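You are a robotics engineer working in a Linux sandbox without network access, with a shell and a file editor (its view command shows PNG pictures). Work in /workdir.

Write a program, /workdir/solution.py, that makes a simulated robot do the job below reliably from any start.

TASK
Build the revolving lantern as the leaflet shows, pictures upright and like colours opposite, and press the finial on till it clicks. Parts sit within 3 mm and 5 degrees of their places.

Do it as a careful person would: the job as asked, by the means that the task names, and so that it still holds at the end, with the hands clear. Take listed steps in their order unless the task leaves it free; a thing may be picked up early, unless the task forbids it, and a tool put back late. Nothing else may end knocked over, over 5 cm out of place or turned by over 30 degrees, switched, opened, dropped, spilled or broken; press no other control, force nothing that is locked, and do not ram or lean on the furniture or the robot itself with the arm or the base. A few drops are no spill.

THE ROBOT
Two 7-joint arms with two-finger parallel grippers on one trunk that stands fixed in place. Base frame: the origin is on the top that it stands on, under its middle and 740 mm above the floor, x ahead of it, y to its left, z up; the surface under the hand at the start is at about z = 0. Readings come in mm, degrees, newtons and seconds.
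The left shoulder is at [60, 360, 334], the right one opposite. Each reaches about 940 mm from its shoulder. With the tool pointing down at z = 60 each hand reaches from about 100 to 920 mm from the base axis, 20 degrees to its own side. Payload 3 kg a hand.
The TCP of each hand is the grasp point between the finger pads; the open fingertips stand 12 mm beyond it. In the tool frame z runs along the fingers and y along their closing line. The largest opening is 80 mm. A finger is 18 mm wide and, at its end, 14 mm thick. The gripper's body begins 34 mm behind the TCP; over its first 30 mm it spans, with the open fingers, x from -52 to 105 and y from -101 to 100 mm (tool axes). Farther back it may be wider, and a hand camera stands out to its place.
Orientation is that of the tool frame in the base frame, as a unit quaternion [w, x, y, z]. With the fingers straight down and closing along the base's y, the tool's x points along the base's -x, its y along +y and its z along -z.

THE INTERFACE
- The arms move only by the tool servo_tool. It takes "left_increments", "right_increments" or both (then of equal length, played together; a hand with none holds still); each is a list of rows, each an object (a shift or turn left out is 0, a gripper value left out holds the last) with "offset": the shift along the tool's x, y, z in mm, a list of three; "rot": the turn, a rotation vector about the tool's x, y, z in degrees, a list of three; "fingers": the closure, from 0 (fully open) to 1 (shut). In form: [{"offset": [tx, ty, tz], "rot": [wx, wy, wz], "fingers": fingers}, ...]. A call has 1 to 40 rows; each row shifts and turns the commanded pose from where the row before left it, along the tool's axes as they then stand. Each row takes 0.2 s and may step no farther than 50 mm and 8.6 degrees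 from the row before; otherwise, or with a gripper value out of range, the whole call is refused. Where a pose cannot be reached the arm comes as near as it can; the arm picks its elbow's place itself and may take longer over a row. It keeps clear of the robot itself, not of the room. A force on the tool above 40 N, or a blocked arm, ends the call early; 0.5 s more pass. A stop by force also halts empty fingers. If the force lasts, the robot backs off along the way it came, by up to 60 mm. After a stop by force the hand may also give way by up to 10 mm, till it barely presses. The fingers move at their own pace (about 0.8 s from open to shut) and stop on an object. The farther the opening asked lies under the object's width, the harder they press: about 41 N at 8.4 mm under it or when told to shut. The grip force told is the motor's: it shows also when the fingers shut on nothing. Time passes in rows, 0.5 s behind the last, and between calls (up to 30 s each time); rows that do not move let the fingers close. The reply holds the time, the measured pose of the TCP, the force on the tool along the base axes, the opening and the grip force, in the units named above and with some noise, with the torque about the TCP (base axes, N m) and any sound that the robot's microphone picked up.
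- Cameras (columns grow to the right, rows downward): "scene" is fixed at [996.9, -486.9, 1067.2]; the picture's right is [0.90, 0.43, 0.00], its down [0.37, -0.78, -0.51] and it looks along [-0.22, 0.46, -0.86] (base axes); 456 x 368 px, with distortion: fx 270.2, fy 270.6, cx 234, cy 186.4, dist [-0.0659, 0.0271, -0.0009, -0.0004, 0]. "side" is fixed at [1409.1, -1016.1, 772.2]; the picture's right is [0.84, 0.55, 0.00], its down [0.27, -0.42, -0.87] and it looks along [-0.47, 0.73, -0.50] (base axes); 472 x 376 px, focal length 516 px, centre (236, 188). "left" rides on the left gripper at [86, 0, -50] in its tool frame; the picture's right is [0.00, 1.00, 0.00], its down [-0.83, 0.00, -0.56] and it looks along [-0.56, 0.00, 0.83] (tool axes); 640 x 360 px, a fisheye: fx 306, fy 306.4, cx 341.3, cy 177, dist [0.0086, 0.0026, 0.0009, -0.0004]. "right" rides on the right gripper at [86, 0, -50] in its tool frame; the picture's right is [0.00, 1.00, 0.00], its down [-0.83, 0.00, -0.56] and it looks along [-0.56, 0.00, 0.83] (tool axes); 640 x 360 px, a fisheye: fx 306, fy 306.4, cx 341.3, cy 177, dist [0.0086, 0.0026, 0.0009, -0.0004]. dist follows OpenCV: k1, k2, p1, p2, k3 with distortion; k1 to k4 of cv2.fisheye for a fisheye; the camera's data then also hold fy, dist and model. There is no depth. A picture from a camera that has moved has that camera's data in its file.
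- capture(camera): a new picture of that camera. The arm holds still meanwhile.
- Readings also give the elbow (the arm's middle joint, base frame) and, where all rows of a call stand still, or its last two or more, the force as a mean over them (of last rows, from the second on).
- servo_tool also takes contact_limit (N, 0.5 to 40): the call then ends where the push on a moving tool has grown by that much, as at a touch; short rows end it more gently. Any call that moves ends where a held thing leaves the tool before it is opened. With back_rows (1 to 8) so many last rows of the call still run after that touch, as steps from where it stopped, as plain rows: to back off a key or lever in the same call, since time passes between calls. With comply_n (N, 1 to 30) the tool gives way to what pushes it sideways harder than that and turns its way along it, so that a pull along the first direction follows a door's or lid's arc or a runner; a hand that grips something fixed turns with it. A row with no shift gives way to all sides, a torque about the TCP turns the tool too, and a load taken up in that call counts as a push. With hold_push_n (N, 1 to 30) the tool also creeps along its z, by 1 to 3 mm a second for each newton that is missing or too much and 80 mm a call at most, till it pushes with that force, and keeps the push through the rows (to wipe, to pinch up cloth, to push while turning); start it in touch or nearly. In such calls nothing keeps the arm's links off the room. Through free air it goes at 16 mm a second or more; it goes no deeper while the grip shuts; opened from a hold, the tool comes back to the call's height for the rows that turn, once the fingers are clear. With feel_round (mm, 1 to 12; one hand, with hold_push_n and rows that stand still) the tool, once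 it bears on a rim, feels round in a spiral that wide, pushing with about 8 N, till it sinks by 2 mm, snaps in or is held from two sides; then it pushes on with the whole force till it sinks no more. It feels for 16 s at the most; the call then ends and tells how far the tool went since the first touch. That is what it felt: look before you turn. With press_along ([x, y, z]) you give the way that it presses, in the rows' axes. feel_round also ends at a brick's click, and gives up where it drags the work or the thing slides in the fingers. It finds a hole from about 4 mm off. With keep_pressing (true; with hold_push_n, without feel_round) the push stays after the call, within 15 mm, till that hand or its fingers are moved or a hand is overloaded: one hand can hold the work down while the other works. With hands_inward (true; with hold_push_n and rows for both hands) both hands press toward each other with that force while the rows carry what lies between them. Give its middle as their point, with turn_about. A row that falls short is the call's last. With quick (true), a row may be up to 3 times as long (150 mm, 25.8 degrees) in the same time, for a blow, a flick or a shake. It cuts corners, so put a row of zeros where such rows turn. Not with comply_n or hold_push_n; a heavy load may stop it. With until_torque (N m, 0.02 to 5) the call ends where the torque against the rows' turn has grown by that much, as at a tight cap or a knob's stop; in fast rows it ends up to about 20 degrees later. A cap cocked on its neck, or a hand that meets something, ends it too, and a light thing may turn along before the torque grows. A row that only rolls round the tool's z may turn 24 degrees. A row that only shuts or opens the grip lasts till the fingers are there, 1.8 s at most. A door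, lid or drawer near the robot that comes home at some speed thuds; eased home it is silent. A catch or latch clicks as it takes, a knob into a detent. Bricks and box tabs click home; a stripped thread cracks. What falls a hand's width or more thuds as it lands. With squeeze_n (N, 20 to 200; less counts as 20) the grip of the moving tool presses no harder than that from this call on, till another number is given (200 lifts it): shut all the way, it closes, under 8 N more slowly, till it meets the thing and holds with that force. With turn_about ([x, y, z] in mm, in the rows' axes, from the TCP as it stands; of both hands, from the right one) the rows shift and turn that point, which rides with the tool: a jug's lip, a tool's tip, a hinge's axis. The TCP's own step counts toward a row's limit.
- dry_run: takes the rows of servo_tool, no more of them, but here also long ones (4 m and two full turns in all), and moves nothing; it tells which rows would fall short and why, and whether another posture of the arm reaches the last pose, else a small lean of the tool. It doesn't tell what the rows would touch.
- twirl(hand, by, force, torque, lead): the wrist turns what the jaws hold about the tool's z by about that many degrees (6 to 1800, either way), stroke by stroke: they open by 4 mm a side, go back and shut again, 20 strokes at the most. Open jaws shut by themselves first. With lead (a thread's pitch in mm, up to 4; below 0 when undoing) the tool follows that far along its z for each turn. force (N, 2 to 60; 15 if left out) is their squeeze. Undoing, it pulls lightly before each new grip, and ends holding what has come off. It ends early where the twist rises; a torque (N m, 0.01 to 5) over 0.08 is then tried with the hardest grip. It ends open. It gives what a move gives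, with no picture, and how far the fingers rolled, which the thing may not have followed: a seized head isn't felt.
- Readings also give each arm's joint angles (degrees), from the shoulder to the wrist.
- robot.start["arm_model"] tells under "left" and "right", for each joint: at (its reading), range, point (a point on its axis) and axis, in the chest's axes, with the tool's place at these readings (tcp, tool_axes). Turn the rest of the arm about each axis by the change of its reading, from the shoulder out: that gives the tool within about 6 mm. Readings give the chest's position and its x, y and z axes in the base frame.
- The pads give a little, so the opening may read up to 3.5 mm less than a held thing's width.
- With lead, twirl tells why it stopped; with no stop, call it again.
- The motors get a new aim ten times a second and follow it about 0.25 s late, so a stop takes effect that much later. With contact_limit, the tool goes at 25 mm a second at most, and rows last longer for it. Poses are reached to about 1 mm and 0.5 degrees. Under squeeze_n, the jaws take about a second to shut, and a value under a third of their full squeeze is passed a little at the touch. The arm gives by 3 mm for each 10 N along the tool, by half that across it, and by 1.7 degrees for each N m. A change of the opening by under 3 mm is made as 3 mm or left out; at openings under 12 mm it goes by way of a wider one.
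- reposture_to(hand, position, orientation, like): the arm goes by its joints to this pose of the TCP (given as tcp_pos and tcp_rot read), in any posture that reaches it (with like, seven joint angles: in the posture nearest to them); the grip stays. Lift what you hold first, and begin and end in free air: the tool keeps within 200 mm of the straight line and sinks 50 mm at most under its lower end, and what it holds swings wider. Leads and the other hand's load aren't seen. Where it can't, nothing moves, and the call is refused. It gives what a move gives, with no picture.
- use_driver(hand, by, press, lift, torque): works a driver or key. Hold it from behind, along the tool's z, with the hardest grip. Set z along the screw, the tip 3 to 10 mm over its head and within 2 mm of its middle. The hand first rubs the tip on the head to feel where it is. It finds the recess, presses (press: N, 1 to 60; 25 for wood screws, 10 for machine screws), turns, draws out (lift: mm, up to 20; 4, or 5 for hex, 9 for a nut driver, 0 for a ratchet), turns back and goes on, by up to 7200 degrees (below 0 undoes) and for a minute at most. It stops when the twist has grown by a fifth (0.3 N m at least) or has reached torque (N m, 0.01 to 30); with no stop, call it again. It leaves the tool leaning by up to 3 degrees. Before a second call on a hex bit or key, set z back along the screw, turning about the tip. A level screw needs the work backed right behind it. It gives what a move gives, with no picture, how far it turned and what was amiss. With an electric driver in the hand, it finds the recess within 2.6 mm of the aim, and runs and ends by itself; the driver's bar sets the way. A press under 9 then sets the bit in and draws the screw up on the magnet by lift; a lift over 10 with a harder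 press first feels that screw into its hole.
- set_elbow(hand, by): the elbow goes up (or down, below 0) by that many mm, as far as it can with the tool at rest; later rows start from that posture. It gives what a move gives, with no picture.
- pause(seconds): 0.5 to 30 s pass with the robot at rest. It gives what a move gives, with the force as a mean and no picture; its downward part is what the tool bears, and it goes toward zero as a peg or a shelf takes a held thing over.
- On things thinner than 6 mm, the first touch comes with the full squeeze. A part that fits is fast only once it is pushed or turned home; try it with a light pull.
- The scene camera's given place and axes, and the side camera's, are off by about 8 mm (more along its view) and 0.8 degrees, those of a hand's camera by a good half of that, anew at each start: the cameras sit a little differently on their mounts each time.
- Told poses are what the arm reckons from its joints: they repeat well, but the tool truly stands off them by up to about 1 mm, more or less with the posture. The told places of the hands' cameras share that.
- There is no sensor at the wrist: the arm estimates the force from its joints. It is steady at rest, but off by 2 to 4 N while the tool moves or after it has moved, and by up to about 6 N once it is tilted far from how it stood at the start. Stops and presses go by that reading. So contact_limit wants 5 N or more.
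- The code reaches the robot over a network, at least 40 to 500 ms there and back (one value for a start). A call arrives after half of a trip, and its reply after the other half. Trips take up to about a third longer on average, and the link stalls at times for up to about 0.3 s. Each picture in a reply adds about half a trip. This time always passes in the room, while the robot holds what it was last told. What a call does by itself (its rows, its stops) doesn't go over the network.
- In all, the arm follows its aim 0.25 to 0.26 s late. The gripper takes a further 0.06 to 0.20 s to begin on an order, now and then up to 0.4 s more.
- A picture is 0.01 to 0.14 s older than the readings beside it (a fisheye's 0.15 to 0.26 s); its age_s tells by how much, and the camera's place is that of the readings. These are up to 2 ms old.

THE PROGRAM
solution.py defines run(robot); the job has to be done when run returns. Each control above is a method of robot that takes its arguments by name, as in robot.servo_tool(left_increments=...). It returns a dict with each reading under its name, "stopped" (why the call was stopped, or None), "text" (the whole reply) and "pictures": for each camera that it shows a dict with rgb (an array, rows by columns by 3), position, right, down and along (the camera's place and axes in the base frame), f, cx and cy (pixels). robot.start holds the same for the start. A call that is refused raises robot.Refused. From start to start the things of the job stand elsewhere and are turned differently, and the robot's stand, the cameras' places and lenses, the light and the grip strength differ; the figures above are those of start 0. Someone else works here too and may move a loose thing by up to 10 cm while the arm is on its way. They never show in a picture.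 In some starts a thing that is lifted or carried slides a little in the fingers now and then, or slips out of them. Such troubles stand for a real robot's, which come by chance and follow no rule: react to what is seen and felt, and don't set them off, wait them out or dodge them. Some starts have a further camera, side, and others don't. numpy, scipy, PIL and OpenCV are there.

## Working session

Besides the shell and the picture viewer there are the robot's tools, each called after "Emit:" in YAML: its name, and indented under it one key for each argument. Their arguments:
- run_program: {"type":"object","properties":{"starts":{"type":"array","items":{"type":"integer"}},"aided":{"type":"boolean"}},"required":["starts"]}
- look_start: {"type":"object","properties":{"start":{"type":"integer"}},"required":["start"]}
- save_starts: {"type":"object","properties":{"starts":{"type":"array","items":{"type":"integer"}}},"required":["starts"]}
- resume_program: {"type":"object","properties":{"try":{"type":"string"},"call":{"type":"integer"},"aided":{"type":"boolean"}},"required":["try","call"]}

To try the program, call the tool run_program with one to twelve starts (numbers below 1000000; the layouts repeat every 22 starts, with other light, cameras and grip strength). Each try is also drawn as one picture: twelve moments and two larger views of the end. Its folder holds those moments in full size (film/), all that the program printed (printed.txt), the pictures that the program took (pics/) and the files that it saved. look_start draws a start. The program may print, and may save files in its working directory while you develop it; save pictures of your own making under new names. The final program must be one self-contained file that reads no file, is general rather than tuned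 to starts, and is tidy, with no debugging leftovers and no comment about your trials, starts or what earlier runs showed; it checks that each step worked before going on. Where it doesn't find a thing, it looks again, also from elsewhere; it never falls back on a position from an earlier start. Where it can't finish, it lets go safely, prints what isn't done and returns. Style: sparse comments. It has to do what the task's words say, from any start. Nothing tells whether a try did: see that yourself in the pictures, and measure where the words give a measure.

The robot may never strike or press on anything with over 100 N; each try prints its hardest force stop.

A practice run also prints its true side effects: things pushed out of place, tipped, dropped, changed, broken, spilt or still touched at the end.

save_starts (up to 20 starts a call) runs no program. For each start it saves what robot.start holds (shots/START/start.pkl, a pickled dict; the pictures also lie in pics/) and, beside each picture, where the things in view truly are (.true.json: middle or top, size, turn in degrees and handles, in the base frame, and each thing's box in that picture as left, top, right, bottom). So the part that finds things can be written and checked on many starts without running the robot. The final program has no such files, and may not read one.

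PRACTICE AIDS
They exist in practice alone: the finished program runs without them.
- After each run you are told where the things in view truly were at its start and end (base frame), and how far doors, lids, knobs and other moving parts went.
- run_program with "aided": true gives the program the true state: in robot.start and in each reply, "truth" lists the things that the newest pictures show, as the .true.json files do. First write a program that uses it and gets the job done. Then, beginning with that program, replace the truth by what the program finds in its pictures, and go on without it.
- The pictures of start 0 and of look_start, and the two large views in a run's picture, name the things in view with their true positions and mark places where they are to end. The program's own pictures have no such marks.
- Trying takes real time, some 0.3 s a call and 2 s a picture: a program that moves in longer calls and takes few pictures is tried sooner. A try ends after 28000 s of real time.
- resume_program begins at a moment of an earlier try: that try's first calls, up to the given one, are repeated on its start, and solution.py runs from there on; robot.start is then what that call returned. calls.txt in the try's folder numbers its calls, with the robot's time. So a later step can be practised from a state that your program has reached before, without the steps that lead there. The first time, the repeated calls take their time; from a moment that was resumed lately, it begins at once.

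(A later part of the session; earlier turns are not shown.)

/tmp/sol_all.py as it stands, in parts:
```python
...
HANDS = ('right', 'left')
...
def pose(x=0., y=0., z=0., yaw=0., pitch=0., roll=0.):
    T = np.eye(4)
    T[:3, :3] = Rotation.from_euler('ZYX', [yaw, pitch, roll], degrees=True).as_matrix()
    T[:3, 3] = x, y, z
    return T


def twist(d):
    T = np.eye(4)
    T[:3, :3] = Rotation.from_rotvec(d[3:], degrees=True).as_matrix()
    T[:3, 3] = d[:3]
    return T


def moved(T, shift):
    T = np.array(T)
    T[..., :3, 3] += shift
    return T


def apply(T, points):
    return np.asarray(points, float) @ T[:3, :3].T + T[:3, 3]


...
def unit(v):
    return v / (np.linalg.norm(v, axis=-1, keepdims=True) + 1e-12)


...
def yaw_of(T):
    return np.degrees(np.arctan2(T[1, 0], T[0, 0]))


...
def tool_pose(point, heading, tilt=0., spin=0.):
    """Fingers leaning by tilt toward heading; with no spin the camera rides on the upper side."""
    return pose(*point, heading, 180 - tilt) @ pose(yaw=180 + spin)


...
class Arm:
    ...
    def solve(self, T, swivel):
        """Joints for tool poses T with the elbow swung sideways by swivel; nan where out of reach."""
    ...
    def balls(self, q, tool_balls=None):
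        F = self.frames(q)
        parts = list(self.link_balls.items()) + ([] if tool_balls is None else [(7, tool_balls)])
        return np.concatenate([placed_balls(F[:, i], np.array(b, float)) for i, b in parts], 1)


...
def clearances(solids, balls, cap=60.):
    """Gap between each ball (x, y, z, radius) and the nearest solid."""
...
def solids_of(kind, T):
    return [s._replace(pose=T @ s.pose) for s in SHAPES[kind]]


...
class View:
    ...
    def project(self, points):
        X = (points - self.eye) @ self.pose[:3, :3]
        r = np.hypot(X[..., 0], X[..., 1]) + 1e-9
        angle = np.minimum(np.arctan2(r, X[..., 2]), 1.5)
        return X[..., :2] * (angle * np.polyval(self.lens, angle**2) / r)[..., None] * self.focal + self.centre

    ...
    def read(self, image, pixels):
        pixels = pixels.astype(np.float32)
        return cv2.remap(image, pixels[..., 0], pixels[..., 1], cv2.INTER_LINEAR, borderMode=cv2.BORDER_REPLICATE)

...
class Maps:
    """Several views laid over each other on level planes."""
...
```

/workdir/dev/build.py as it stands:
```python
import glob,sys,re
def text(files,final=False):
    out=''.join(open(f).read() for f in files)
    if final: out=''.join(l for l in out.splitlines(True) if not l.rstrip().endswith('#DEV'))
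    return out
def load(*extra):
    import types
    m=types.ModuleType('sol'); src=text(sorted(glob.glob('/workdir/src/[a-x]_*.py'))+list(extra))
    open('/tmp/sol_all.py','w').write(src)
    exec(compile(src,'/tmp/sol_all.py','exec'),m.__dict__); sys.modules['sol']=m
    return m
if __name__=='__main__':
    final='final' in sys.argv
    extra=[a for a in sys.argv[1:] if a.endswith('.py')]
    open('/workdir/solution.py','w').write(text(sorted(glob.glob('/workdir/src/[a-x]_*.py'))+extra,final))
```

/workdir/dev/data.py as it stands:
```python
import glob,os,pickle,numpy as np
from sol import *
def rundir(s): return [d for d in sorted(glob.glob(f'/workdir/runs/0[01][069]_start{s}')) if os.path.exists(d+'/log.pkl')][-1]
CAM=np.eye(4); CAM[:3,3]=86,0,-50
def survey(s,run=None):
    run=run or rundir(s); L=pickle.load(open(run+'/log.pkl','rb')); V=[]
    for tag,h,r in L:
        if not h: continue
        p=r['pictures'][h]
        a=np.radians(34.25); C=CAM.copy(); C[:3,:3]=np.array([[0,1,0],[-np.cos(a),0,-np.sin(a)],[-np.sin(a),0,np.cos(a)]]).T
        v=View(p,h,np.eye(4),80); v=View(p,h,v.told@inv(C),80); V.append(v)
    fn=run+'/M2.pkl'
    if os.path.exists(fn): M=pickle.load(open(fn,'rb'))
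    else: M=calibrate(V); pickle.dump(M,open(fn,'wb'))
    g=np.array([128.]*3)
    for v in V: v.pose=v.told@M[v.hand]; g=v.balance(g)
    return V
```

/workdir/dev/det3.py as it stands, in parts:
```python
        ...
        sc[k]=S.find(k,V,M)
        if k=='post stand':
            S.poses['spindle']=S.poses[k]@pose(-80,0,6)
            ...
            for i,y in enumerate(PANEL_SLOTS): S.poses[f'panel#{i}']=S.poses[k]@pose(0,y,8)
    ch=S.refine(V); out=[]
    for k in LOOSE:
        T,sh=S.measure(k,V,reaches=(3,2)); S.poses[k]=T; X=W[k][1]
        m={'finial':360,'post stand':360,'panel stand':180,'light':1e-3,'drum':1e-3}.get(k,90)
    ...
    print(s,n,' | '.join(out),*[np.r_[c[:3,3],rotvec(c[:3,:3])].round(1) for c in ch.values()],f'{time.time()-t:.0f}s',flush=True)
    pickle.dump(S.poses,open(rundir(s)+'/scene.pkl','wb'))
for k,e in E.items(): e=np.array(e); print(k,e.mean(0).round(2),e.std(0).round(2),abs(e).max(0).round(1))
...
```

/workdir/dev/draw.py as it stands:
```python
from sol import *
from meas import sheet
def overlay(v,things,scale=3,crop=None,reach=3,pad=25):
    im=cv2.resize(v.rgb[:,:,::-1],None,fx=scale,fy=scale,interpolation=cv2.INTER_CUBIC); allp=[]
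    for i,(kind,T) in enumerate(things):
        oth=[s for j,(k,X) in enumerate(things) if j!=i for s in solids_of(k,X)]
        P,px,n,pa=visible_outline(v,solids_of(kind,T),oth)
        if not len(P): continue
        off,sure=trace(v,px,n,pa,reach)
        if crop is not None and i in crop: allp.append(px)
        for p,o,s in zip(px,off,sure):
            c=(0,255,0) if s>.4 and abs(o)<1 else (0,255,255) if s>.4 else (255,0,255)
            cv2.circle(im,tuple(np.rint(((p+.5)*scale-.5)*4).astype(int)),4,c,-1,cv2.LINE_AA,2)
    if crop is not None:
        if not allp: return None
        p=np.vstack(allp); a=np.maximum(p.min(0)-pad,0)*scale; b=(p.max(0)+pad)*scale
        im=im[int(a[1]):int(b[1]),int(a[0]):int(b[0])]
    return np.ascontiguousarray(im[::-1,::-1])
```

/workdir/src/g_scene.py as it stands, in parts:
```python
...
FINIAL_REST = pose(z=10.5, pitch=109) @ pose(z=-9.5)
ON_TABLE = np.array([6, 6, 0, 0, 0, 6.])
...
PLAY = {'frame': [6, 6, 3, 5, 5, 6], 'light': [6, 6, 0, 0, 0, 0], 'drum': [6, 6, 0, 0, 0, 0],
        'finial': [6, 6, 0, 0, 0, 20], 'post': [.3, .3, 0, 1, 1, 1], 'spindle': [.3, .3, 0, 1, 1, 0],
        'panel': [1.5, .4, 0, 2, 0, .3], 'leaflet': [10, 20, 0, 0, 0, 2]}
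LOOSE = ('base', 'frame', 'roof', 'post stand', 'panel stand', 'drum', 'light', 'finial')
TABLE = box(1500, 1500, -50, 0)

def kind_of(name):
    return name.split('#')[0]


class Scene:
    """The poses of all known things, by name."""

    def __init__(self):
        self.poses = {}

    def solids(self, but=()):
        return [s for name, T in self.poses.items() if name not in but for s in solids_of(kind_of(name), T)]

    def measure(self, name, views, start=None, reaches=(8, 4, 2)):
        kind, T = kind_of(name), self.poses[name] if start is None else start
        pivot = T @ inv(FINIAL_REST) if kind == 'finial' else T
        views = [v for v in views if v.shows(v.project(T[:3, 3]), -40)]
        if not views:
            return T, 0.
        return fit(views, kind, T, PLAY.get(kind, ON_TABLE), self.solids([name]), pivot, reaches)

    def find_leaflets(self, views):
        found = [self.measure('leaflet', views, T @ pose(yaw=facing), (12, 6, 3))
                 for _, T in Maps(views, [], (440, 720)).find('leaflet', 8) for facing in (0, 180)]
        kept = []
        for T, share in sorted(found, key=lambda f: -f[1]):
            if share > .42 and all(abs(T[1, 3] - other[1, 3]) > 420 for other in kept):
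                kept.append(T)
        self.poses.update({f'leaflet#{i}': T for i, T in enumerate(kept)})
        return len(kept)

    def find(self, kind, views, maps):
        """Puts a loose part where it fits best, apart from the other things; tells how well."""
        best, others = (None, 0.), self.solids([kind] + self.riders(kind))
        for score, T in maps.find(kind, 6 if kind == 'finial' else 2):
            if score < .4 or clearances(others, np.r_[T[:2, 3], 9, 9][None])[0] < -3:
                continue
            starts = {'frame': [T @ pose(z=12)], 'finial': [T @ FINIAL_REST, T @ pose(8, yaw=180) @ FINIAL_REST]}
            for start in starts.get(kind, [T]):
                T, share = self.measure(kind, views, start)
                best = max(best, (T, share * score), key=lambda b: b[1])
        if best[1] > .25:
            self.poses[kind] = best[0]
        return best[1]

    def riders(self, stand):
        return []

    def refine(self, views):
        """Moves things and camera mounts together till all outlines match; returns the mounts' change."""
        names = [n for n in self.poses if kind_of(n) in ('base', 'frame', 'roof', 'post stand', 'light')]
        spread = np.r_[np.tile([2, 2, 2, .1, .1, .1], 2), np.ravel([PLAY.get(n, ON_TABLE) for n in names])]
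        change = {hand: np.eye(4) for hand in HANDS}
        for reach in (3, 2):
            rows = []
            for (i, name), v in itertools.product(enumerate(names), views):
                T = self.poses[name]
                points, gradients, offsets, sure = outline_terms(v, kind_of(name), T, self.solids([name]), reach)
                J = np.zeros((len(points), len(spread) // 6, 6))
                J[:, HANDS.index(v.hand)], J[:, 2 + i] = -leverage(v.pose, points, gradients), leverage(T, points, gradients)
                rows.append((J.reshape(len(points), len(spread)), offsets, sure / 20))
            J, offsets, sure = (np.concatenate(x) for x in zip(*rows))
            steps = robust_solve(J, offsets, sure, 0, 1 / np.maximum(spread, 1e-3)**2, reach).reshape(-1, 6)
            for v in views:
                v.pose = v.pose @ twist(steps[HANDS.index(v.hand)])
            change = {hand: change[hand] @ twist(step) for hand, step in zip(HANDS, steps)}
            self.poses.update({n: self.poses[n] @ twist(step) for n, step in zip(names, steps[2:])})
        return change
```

View /workdir/view/v.png

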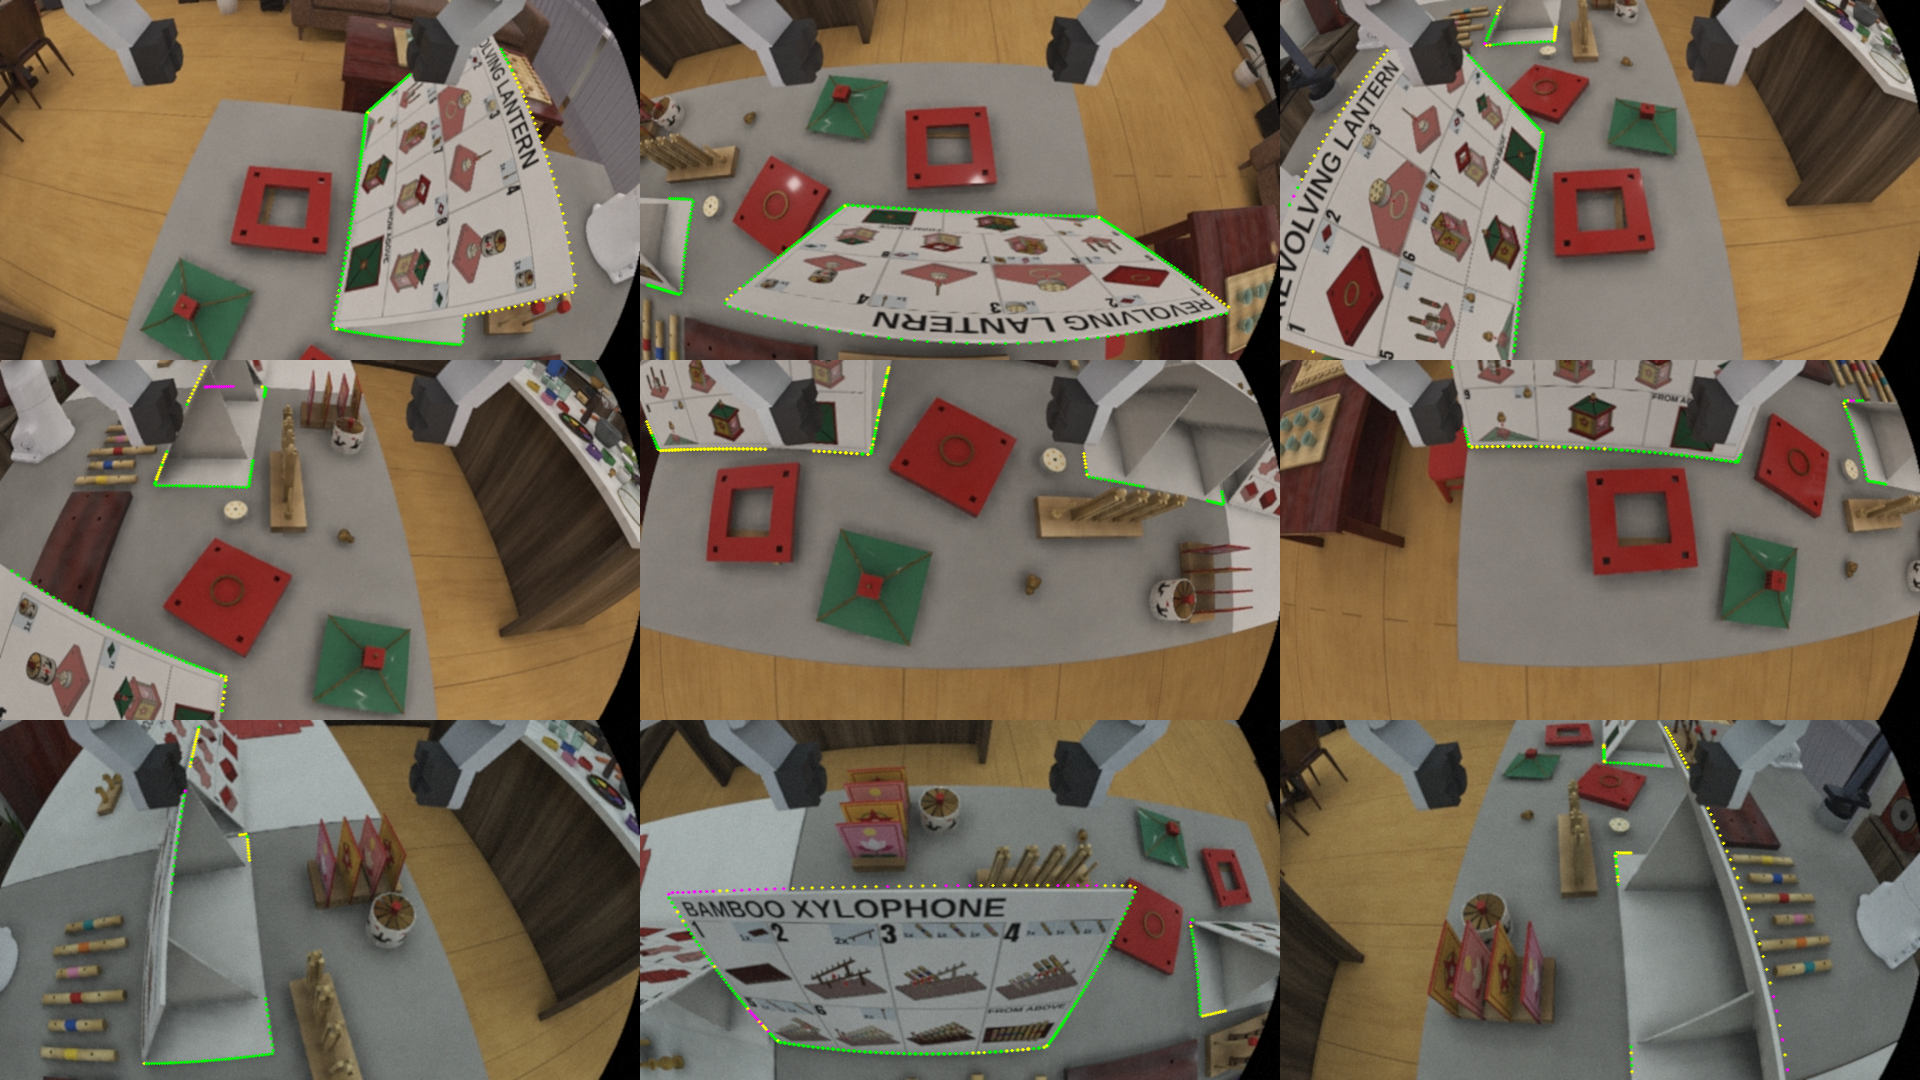

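```bash
cd /workdir; python - <<'E'
s=open('/workdir/src/g_scene.py').read()
i=s.index("class Scene:"); j=s.index("    def refine(")
s=s[:i]+'''class Scene:
    """The poses of all known things by name, and what each stands in or is built on."""

    def __init__(self):
        self.poses, self.carriers = {}, {}

    def copy(self):
        scene = Scene()
        scene.poses, scene.carriers = dict(self.poses), dict(self.carriers)
        return scene

    def riders(self, name):
        return [rider for rider, carrier in self.carriers.items() if carrier == name]

    def solids(self, but=()):
        return [s for name, T in self.poses.items() if name not in but for s in solids_of(kind_of(name), T)]

    def move(self, name, T):
        if name not in self.poses:
            for rider, seat in SEATS.get(name, {}).items():
                self.poses[rider], self.carriers[rider] = seat, name
        change = T @ inv(self.poses.get(name, np.eye(4)))
        self.poses.update({rider: change @ self.poses[rider] for rider in self.riders(name)})
        self.poses[name] = T

    def measure(self, name, views, start=None, reaches=(8, 4, 2)):
        kind, T = kind_of(name), self.poses[name] if start is None else start
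        pivot = T @ inv(FINIAL_REST) if kind == 'finial' else T
        views = [v for v in views if np.linalg.norm(v.project(T[:3, 3]) - v.centre) < 400]
        if not views:
            return T, 0.
        return fit(views, kind, T, PLAY.get(kind, ON_TABLE), self.solids([name]), pivot, reaches)

    def find_leaflets(self, views):
        found = [self.measure('leaflet', views, T @ pose(yaw=facing), (12, 6, 3))
                 for _, T in Maps(views, [], (440, 720)).find('leaflet', 8) for facing in (0, 180)]
        kept = []
        for T, share in sorted(found, key=lambda f: -f[1]):
            if share > .42 and all(abs(T[1, 3] - other[1, 3]) > 420 for other in kept):
                kept.append(T)
        self.poses.update({f'leaflet#{i}': T for i, T in enumerate(kept)})
        return len(kept)

    def find(self, kind, views, maps):
        """Puts a loose part where it fits best, apart from the other things; tells how well it does."""
        best, others = (0., None), self.solids([kind] + self.riders(kind))
        for score, T in maps.find(kind, 6 if kind == 'finial' else 2):
            if score < .4 or clearances(others, np.r_[T[:2, 3], 9, 9][None])[0] < -3:
                continue
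            starts = {'frame': [T @ pose(z=12)], 'finial': [T @ FINIAL_REST, T @ pose(8, yaw=180) @ FINIAL_REST]}
            for start in starts.get(kind, [T]):
                trial = self.copy()
                trial.move(kind, start)
                found, share = trial.measure(kind, views)
                best = max(best, (share * score, found), key=lambda b: b[0])
        if best[0] > .25:
            self.move(kind, best[1])
        return best[0]

'''+s[j:]
s=s.replace("            self.poses.update({n: self.poses[n] @ twist(step) for n, step in zip(names, steps[2:])})\n","            for name, step in zip(names, steps[2:]):\n                self.move(name, self.poses[name] @ twist(step))\n")
s=s.replace("TABLE = box(","""SEATS = {'post stand': {'spindle': pose(-80, 0, 6), **{f'post#{i}': pose(x, 0, 7) for i, x in enumerate(POST_SLOTS)}},
         'panel stand': {f'panel#{i}': pose(0, y, 8) for i, y in enumerate(PANEL_SLOTS)}}
TABLE = box(""")
open('/workdir/src/g_scene.py','w').write(s)
s=open('/workdir/dev/det3.py').read()
i=s.index("        if k=='post stand'"); j=s.index("    ch=S.refine")
s=s[:i]+s[j:]
s=s.replace("S.poses[k]=T;","S.move(k,T);").replace("pickle.dump(S.poses,","pickle.dump((S.poses,S.carriers),")
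open('/workdir/dev/det3.py','w').write(s)
E
cd dev; python det3.py
```

```text
0 2 base 0.76 0.83 | frame 0.87 0.92 | roof 0.59 0.77 | post  0.81 0.93 | panel 0.57 0.90 | drum 0.77 0.95 | light 0.68 0.76 | finia 0.71 0.92 [ 0.3 -0.8  1.4  0.  -0.  -0. ] [ 0.1 -0.2  1.6 -0.  -0.  -0. ] 17s
1 2 base 0.73 0.81 | frame 0.74 0.81 | roof 0.64 0.68 | post  0.60 0.71 | panel 0.50 0.72 | drum 0.95 0.83 | light 0.60 0.66 | finia 0.70 0.85 [ 0.3 -0.3 -0.6 -0.  -0.   0.1] [-0.1  0.5 -0.8 -0.  -0.  -0.1] 12s
2 2 base 0.68 0.77 | frame 0.64 0.70 | roof 0.60 0.66 | post  0.74 0.90 | panel 0.46 0.74 | drum 0.85 0.79 | light 0.62 0.67 | finia 0.61 0.70 [-0.2 -0.5 -0.4 -0.  -0.  -0. ] [-0.1  0.  -0.1 -0.  -0.  -0. ] 14s
3 2 base 0.51 0.76 | frame 0.79 0.79 | roof 0.46 0.70 | post  0.50 0.83 | panel 0.33 0.80 | drum 0.64 0.73 | light 0.48 0.67 | finia 0.57 0.74 [ 0.3  0.9 -2.2 -0.  -0.  -0.1] [-0.6  1.6 -2.1 -0.   0.   0. ] 12s
4 2 base 0.74 0.82 | frame 0.81 0.88 | roof 0.69 0.78 | post  0.68 0.82 | panel 0.48 0.73 | drum 0.89 0.85 | light 0.65 0.72 | finia 0.77 0.92 [-0.2  0.1 -0.5 -0.   0.  -0. ] [-0.6  0.  -0.6  0.  -0.   0.1] 11s
5 2 base 0.78 0.86 | frame 0.85 0.90 | roof 0.70 0.77 | post  0.74 0.93 | panel 0.52 0.87 | drum 1.01 0.95 | light 0.68 0.75 | finia 0.78 0.88 [ 0.3  0.4 -0.9 -0.  -0.  -0. ] [ 0.6  0.5  0.3  0.  -0.   0. ] 16s
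6 2 base 0.75 0.81 | frame 0.81 0.87 | roof 0.68 0.75 | post  0.69 0.86 | panel 0.46 0.73 | drum 0.84 0.80 | light 0.62 0.67 | finia 0.72 0.84 [ 0.2 -0.5 -0.6 -0.  -0.   0. ] [0.2 0.3 0.7 0.  0.  0.1] 14s
7 2 base 0.75 0.82 | frame 0.75 0.72 | roof 0.66 0.77 | post  0.68 0.92 | panel 0.45 0.86 | drum 0.50 0.65 | light 0.57 0.71 | finia 0.70 0.86 [ 0.  -0.1 -1.8 -0.   0.   0. ] [ 0.8  0.5 -1.5 -0.  -0.   0. ] 11s
8 2 base 0.66 0.74 | frame 0.73 0.82 | roof 0.60 0.69 | post  0.78 0.91 | panel 0.47 0.81 | drum 0.85 0.85 | light 0.63 0.68 | finia 0.75 0.84 [ 0.2 -0.2  0.3 -0.  -0.  -0. ] [-0.  -0.3  0.6  0.   0.   0. ] 13s
9 2 base 0.73 0.81 | frame 0.85 0.90 | roof 0.67 0.77 | post  0.78 0.93 | panel 0.58 0.89 | drum 0.90 0.84 | light 0.65 0.78 | finia 0.83 0.90 [ 0.  -0.1 -0.1 -0.  -0.   0. ] [-0.4  0.2  0.8  0.  -0.   0. ] 14s
10 2 base 0.63 0.81 | frame 0.81 0.91 | roof 0.65 0.78 | post  0.64 0.90 | panel 0.49 0.85 | drum 0.94 0.92 | light 0.54 0.69 | finia 0.72 0.91 [ 0.3  0.7 -2.3 -0.  -0.  -0. ] [ 0.5  0.9 -1.5 -0.  -0.  -0. ] 14s
11 2 base 0.67 0.78 | frame 0.79 0.91 | roof 0.70 0.76 | post  0.63 0.88 | panel 0.46 0.77 | drum 0.77 0.80 | light 0.58 0.69 | finia 0.68 0.77 [ 0.2  0.6 -1.6 -0.  -0.  -0. ] [-0.   0.8 -0.1 -0.  -0.   0. ] 11s
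12 2 base 0.73 0.81 | frame 0.86 0.89 | roof 0.71 0.77 | post  0.79 0.92 | panel 0.56 0.86 | drum 1.02 0.96 | light 0.75 0.78 | finia 0.83 0.92 [ 0.2 -0.1 -0.3  0.  -0.1  0. ] [-0.  -0.2  0.4 -0.   0.   0. ] 15s
13 2 base 0.77 0.83 | frame 0.84 0.92 | roof 0.69 0.78 | post  0.76 0.92 | panel 0.57 0.84 | drum 0.94 0.92 | light 0.67 0.73 | finia 0.79 0.92 [ 0.2 -0.4  1.  -0.  -0.  -0.1] [-0.2  0.   0.7  0.   0.  -0. ] 11s
14 2 base 0.75 0.82 | frame 0.79 0.88 | roof 0.67 0.73 | post  0.71 0.90 | panel 0.56 0.85 | drum 0.78 0.79 | light 0.64 0.70 | finia 0.75 0.86 [ 0.5 -0.5  0.2 -0.  -0.  -0. ] [ 0.5 -0.1 -0.2 -0.  -0.  -0. ] 11s
15 2 base 0.76 0.82 | frame 0.80 0.87 | roof 0.60 0.73 | post  0.76 0.89 | panel 0.48 0.75 | drum 0.72 0.73 | light 0.63 0.66 | finia 0.76 0.85 [ 0.3 -0.5  1.  -0.  -0.   0. ] [ 0.1 -0.   0.9  0.  -0.   0.1] 11s
16 2 base 0.69 0.78 | frame 0.78 0.83 | roof 0.69 0.74 | post  0.72 0.90 | panel 0.47 0.82 | drum 0.96 0.91 | light 0.63 0.69 | finia 0.78 0.84 [ 0.4 -0.3 -0.3 -0.  -0.  -0. ] [ 0.1  0.7 -1.1  0.   0.   0. ] 11s
17 2 base 0.59 0.76 | frame 0.72 0.83 | roof 0.59 0.73 | post  0.55 0.79 | panel 0.40 0.76 | drum 0.66 0.74 | light 0.58 0.64 | finia 0.62 0.81 [ 0.3  0.5 -0.6 -0.   0.  -0. ] [-0.5  0.6 -2.2 -0.  -0.  -0.1] 12s
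18 2 base 0.61 0.78 | frame 0.84 0.88 | roof 0.57 0.73 | post  0.70 0.86 | panel 0.45 0.77 | drum 0.69 0.79 | light 0.53 0.63 | finia 0.59 0.79 [ 0.3 -0.5  1.1  0.  -0.   0. ] [ 0.6 -0.8  2.1  0.  -0.   0. ] 13s
19 2 base 0.74 0.83 | frame 0.81 0.89 | roof 0.64 0.76 | post  0.79 0.93 | panel 0.62 0.92 | drum 0.95 0.93 | light 0.69 0.74 | finia 0.83 0.93 [ 0.2 -0.6  1.   0.  -0.   0.1] [ 0.5 -0.4 -0.   0.   0.   0. ] 13s
20 2 base 0.67 0.76 | frame 0.72 0.82 | roof 0.61 0.70 | post  0.72 0.92 | panel 0.44 0.78 | drum 0.75 0.74 | light 0.57 0.63 | finia 0.67 0.71 [ 0.1  0.7 -1.8 -0.  -0.   0. ] [ 0.4  0.4 -0.8 -0.  -0.  -0. ] 12s
21 2 base 0.67 0.78 | frame 0.81 0.90 | roof 0.71 0.79 | post  0.71 0.87 | panel 0.54 0.80 | drum 0.61 0.64 | light 0.56 0.63 | finia 0.75 0.88 [ 0.2  0.4 -1.1 -0.  -0.  -0. ] [ 0.2 -0.1 -2.3 -0.   0.   0. ] 12s
base [ 0.15  0.03 -0.    0.06] [0.88 0.84 0.   0.28] [2.5 2.5 0.  0.5]
frame [ 0.12 -0.34 -0.14 -0.09] [1.03 1.07 0.68 0.39] [2.6 2.1 2.4 0.7]
roof [ 0.23 -0.06  0.   -0.01] [0.92 0.93 0.   0.26] [2.9 1.9 0.  0.4]
post stand [ 0.27  0.04 -0.   -0.04] [0.73 0.76 0.   0.23] [2.6 1.5 0.  0.5]
panel stand [-0.85 -0.07 -0.    0.08] [0.74 1.06 0.   0.24] [2.  3.4 0.  0.5]
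drum [0.34 0.23 0.   0.  ] [0.86 0.94 0.   0.  ] [2.2 2.5 0.  0. ]
light [ 0.39  0.03 -0.   -0.  ] [0.84 0.62 0.   0.  ] [2.4 1.5 0.  0. ]
finial [ 0.41  0.08 -0.29 -0.17] [1.43 1.52 0.   1.04] [2.6 3.1 0.3 2.4]
```

View /workdir/view/v.png

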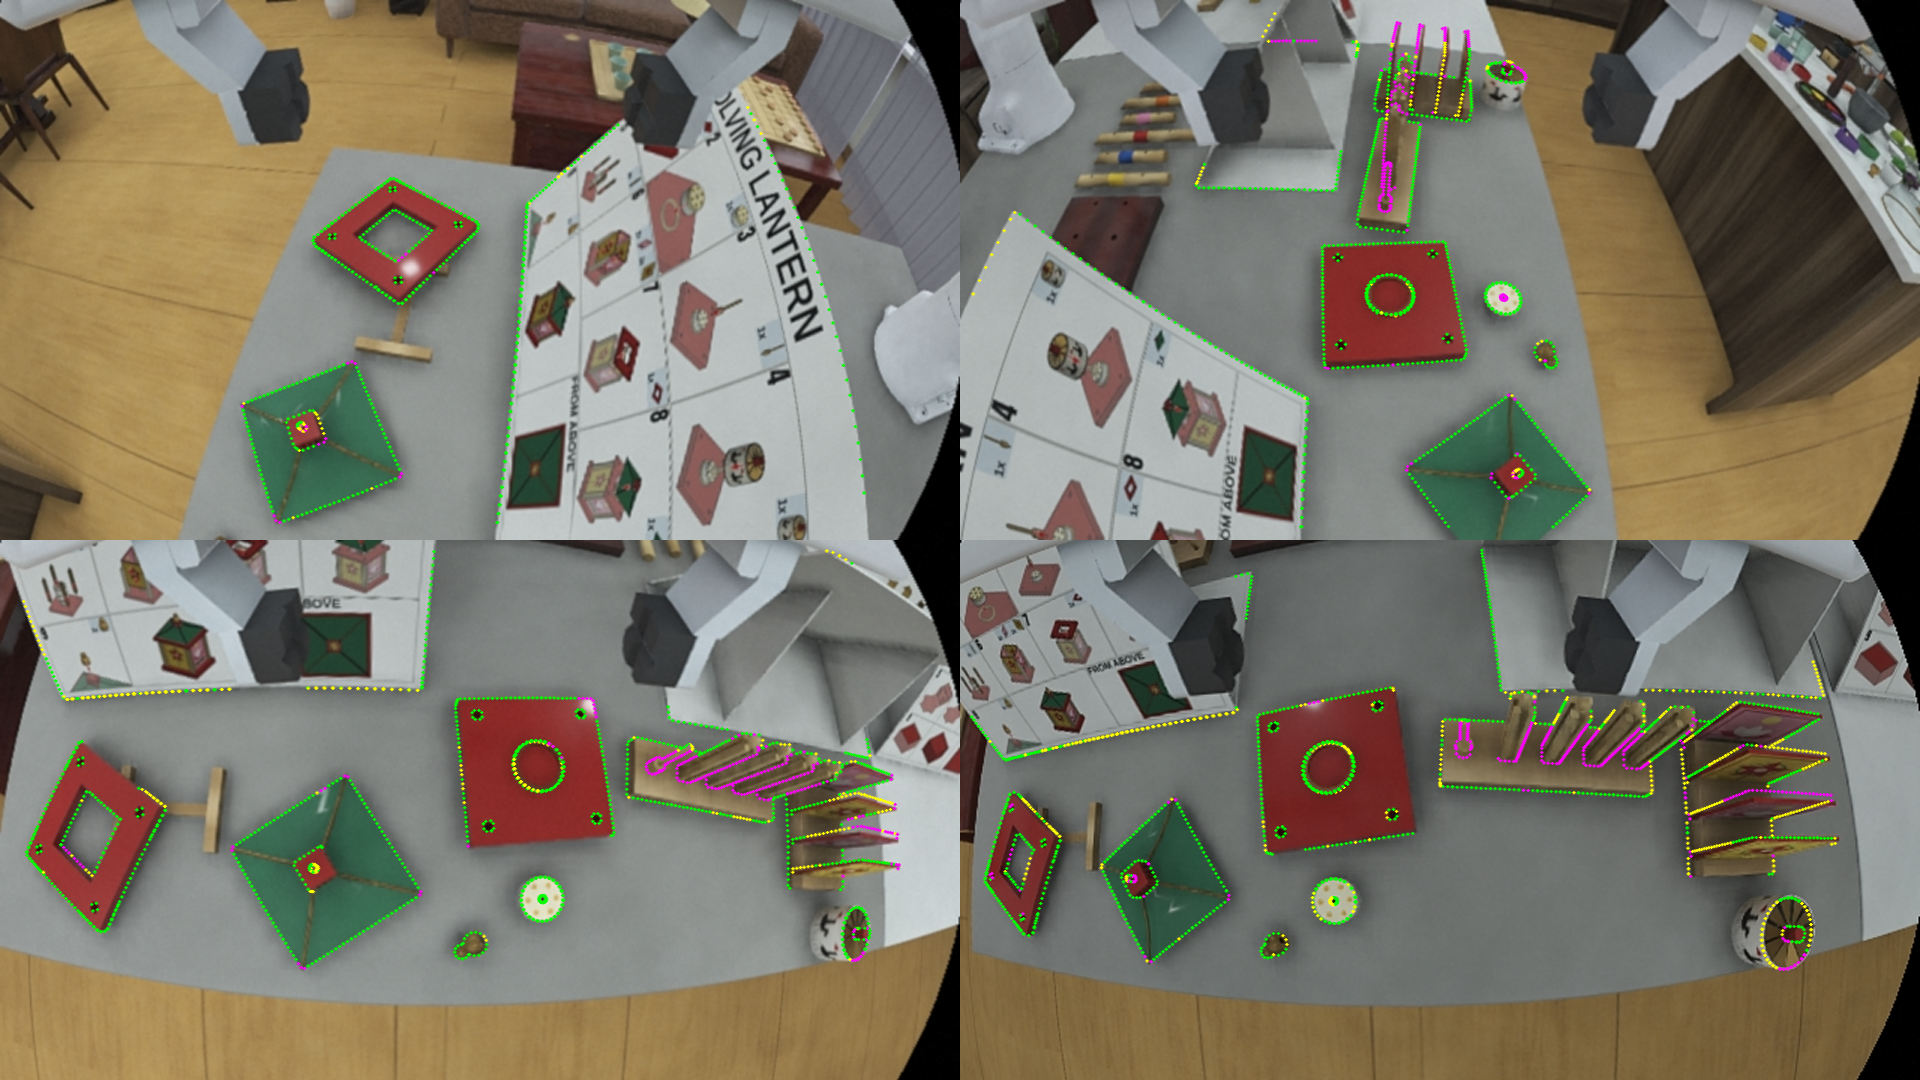

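```bash
cd /workdir/dev; cat > feas2.py <<'E'
import build,time,sys
build.load()
from data import *
ARM={h:Arm(h,[0,0,334]) for h in HANDS}
def scene(s):
    S=Scene(); S.poses,S.carriers=pickle.load(open(rundir(s)+'/scene.pkl','rb'))
    y=max(S.poses[f'leaflet#{i}'][1,3] for i in (0,1)); S.poses['leaflet#2']=pose(551,y+490)
    return S
def low(t): return 12*np.cos(np.radians(t))+9*np.sin(np.radians(t))
def which(S,balls):
    best=(99,)
    for k in list(S.poses)+['table']:
        d=clearances([TABLE] if k=='table' else solids_of(kind_of(k),S.poses[k]),balls)
        if d.min()<best[0]: best=(round(float(d.min())),k[:9],int(d.argmin()))
    return best
def best(S,name,h,TT,info):
    A=ARM[h]; sw=np.arange(-80,81,10.); so=S.solids()+[TABLE]
    T=np.repeat(TT,len(sw),0); q=A.solve(T,np.tile(sw,len(TT))); ok=np.flatnonzero(~np.isnan(q[:,0]))
    if not len(ok): return -99,''
    b=A.balls(q[ok],A.body_balls); c=clearances(so,b,30).min(1); k=c.argmax()
    return c[k],f'{h[0]}{info[ok[k]//len(sw)]} sw{sw[ok[k]%len(sw)]:.0f} e{-np.degrees(q[ok[k],3]):.0f} {which(S,b[k])}'
if __name__=='__main__':
  for A in ARM.values(): A.high[3]=np.radians(-35)
  for s in range(22):
    S=scene(s)
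    for name in ['light','drum','spindle','post#0','post#1','post#2','post#3','panel#0','panel#1','panel#2','panel#3','frame','roof','finial']:
        P=S.poses[name]; k=kind_of(name); P0=pose(*P[:3,3],yaw_of(P))
        if k=='finial': P0=pose(*apply(P,[0,0,9.5])[:2])
        hs={'light':range(0,360,10),'drum':range(0,360,10),'spindle':range(0,360,10),'finial':range(0,360,10),'panel':(0,180)}.get(k,range(0,360,90))
        pt=lambda t:{'light':(-3,0,low(t)+8),'drum':(-3,0,low(t)+60),'finial':(-3,0,low(t)+3),'spindle':(0,0,78),'post':(0,0,116),'panel':(0,0,107),'frame':(0,52.5,low(t)),'roof':(0,0,40+low(t))}[k]
        C=[(a,t,sp) for a in hs for t in (range(-45,46,5) if k=='frame' else range(0,51,5)) for sp in (0,180)]
        TT=np.array([P0@pose(yaw=a)@tool_pose(pt(t),0,t,sp) for a,t,sp in C])
        r=[best(S,name,h,TT,C) for h in HANDS]
        if max(r)[0]<8: print(s,name,P[:2,3].round(),'|',r[0][1],'|',r[1][1],flush=True)
        del S.poses[name]
E
python feas2.py
```

```text
0 panel#2 [741. 426.] |  | l(0, 20, 0) sw-60 e90 (7, 'leaflet#0', 31)
0 panel#3 [705. 420.] |  | l(180, 50, 180) sw-40 e96 (-22, 'leaflet#0', 15)
0 finial [ 920. -178.] | r(0, 35, 0) sw0 e47 (-16, 'leaflet#1', 6) | 
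3 panel#0 [885. 430.] |  | 
4 panel#3 [716. 331.] |  | l(0, 20, 0) sw-70 e95 (-16, 'leaflet#1', 18)
5 panel#3 [739. 382.] |  | l(180, 45, 180) sw-80 e76 (8, 'panel#3', 37)
6 panel#3 [741. 443.] |  | l(0, 45, 180) sw-80 e84 (7, 'leaflet#0', 15)
7 light [890. 125.] |  | l(300, 40, 0) sw-40 e36 (-11, 'post#3', 15)
7 panel#0 [871. 309.] |  | 
8 panel#0 [897. 399.] |  | 
9 light [892. 447.] |  | l(0, 15, 0) sw-10 e47 (-9, 'leaflet#0', 8)
9 panel#3 [710. 418.] |  | l(0, 30, 0) sw40 e96 (-24, 'leaflet#0', 44)
9 finial [ 891. -184.] | r(30, 30, 180) sw-10 e52 (1, 'leaflet#1', 6) | 
10 light [829. 328.] |  | l(70, 0, 180) sw-30 e59 (5, 'panel#3', 59)
10 panel#0 [872. 449.] |  | 
10 finial [ 894. -253.] | r(10, 20, 0) sw-10 e49 (8, 'leaflet#0', 7) | 
11 light [889. 178.] |  | l(20, 25, 0) sw-60 e44 (5, 'drum', 31)
11 panel#3 [721. 402.] |  | l(180, 5, 0) sw-80 e95 (-15, 'leaflet#1', 30)
12 panel#3 [720. 440.] |  | l(180, 50, 0) sw-80 e70 (-8, 'leaflet#0', 43)
13 light [845. 192.] |  | l(290, 10, 0) sw-20 e48 (7, 'leaflet#1', 10)
13 panel#3 [711. 335.] |  | l(180, 50, 0) sw-80 e77 (-11, 'leaflet#1', 43)
14 light [899. 126.] |  | l(330, 30, 180) sw-20 e39 (-27, 'post#2', 15)
14 panel#2 [740. 335.] |  | l(180, 30, 0) sw-80 e87 (4, 'leaflet#0', 30)
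14 panel#3 [704. 338.] |  | l(0, 40, 0) sw20 e98 (-27, 'leaflet#0', 53)
15 light [820.   7.] | r(10, 15, 0) sw0 e35 (7, 'post#0', 82) | l(330, 15, 0) sw-20 e45 (6, 'post#0', 82)
15 panel#3 [736. 308.] |  | l(0, 15, 0) sw-70 e88 (2, 'leaflet#0', 31)
16 panel#3 [718. 408.] |  | l(0, 0, 0) sw-80 e96 (-16, 'leaflet#0', 18)
17 light [885. 166.] |  | l(20, 20, 0) sw-40 e35 (7, 'post#0', 15)
17 panel#3 [716. 412.] |  | l(180, 25, 0) sw-80 e92 (-18, 'leaflet#1', 52)
18 panel#3 [723. 427.] |  | l(180, 50, 0) sw-80 e67 (-1, 'leaflet#0', 43)
19 light [918. 142.] |  | l(340, 35, 0) sw0 e35 (3, 'leaflet#0', 7)
19 panel#3 [730. 504.] |  | l(180, 35, 0) sw-80 e74 (-4, 'leaflet#0', 30)
19 finial [873. -29.] | r(10, 35, 0) sw40 e43 (-16, 'leaflet#1', 14) | 
20 light [880. -51.] | r(0, 40, 0) sw50 e44 (-1, 'leaflet#0', 7) | 
20 panel#3 [711. 414.] |  | l(0, 25, 0) sw-50 e98 (-17, 'leaflet#1', 44)
21 drum [910. 428.] |  | l(30, 20, 0) sw-20 e46 (5, 'leaflet#1', 9)
21 panel#3 [722. 402.] |  | l(180, 30, 0) sw-80 e89 (-13, 'leaflet#1', 30)
21 finial [886. -43.] | r(0, 50, 0) sw40 e40 (-43, 'leaflet#0', 7) | 
```

```bash
cd /workdir/dev; cat > feas3.py <<'E'
from feas2 import *
for A in ARM.values(): A.high[3]=np.radians(-34)
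for s,name,h in [(7,'light','left'),(9,'light','left'),(14,'light','left'),(19,'light','left'),(20,'light','right'),(0,'finial','right'),(9,'finial','right'),(19,'finial','right'),(21,'finial','right'),(21,'finial','left')]:
    S=scene(s); P=S.poses[name]; r=20 if name=='light' else 10.5
    c=apply(P,[0,0,9.5])
    if name=='finial':
        for k in list(S.poses):
            if k not in('finial','base') and 'leaflet' not in k: del S.poses[k]
    top=13 if name=='light' else 9
    C=[];TT=[]
    for a in range(-90,91,10):
      for t in range(0,46,5):
        for sp in range(0,360,15):
            T=tool_pose((0,0,0),a,t,sp); y=T[:3,1]; out=1 if y@unit(c-ARM[h].shoulder)>0 else -1
            for off in (0,(37-r)/2,37-r):
                gap=min(80,2*(r+off+3))
                tips=np.array([[x,out*sg*(gap/2+w),12] for sg in (1,-1) for x in (-9,9) for w in (0,12)])@T[:3,:3].T
                z=2-tips[:,2].min(); outer=tips[:4,2].min()+z
                if outer>top: continue
                z+=top-outer
                low_=tips[:4][tips[:4,2].argmin()]; xd=unit(np.cross(y,UP)); 
                p=np.r_[c[:2],z]-out*off*unit(y*[1,1,0])-xd*(xd@(T[:3,2]*8))
                C.append((a,t,sp,off)); TT.append(moved(T,p))
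    print(s,name,c[:2].round(),len(C),best(S,name,h,np.array(TT),C),flush=True)
E
python feas3.py
```

```text
7 light [890. 125.] 8126 (np.float32(10.832718), "l(-70, 35, 165, 17) sw-10 e37 (11, 'leaflet#1', 7)")
9 light [892. 447.] 8070 (np.float32(1.5629272), "l(-60, 35, 285, 17) sw20 e34 (2, 'panel#0', 69)")
14 light [899. 126.] 8126 (np.float32(-10.873356), "l(-60, 35, 0, 17) sw-40 e37 (-11, 'post#2', 15)")
19 light [918. 142.] 8096 (np.float32(15.619389), "l(10, 35, 30, 17) sw-20 e36 (16, 'base', 30)")
20 light [880. -51.] 8172 (np.float32(15.890511), "r(-20, 45, 330, 17) sw60 e49 (16, 'leaflet#0', 7)")
0 finial [ 912. -175.] 7578 (np.float32(12.882324), "r(50, 45, 225, 26.5) sw-10 e50 (13, 'leaflet#1', 7)")
9 finial [ 898. -179.] 7584 (np.float32(19.53926), "r(60, 40, 225, 26.5) sw-10 e52 (20, 'leaflet#1', 7)")
19 finial [872. -38.] 7644 (np.float32(-0.67110443), "r(0, 30, 0, 26.5) sw60 e44 (-1, 'leaflet#1', 7)")
21 finial [891. -51.] 7648 (np.float32(-20.29049), "r(60, 45, 210, 26.5) sw-20 e42 (-20, 'leaflet#0', 7)")
21 finial [891. -51.] 7706 (-99, '')
```

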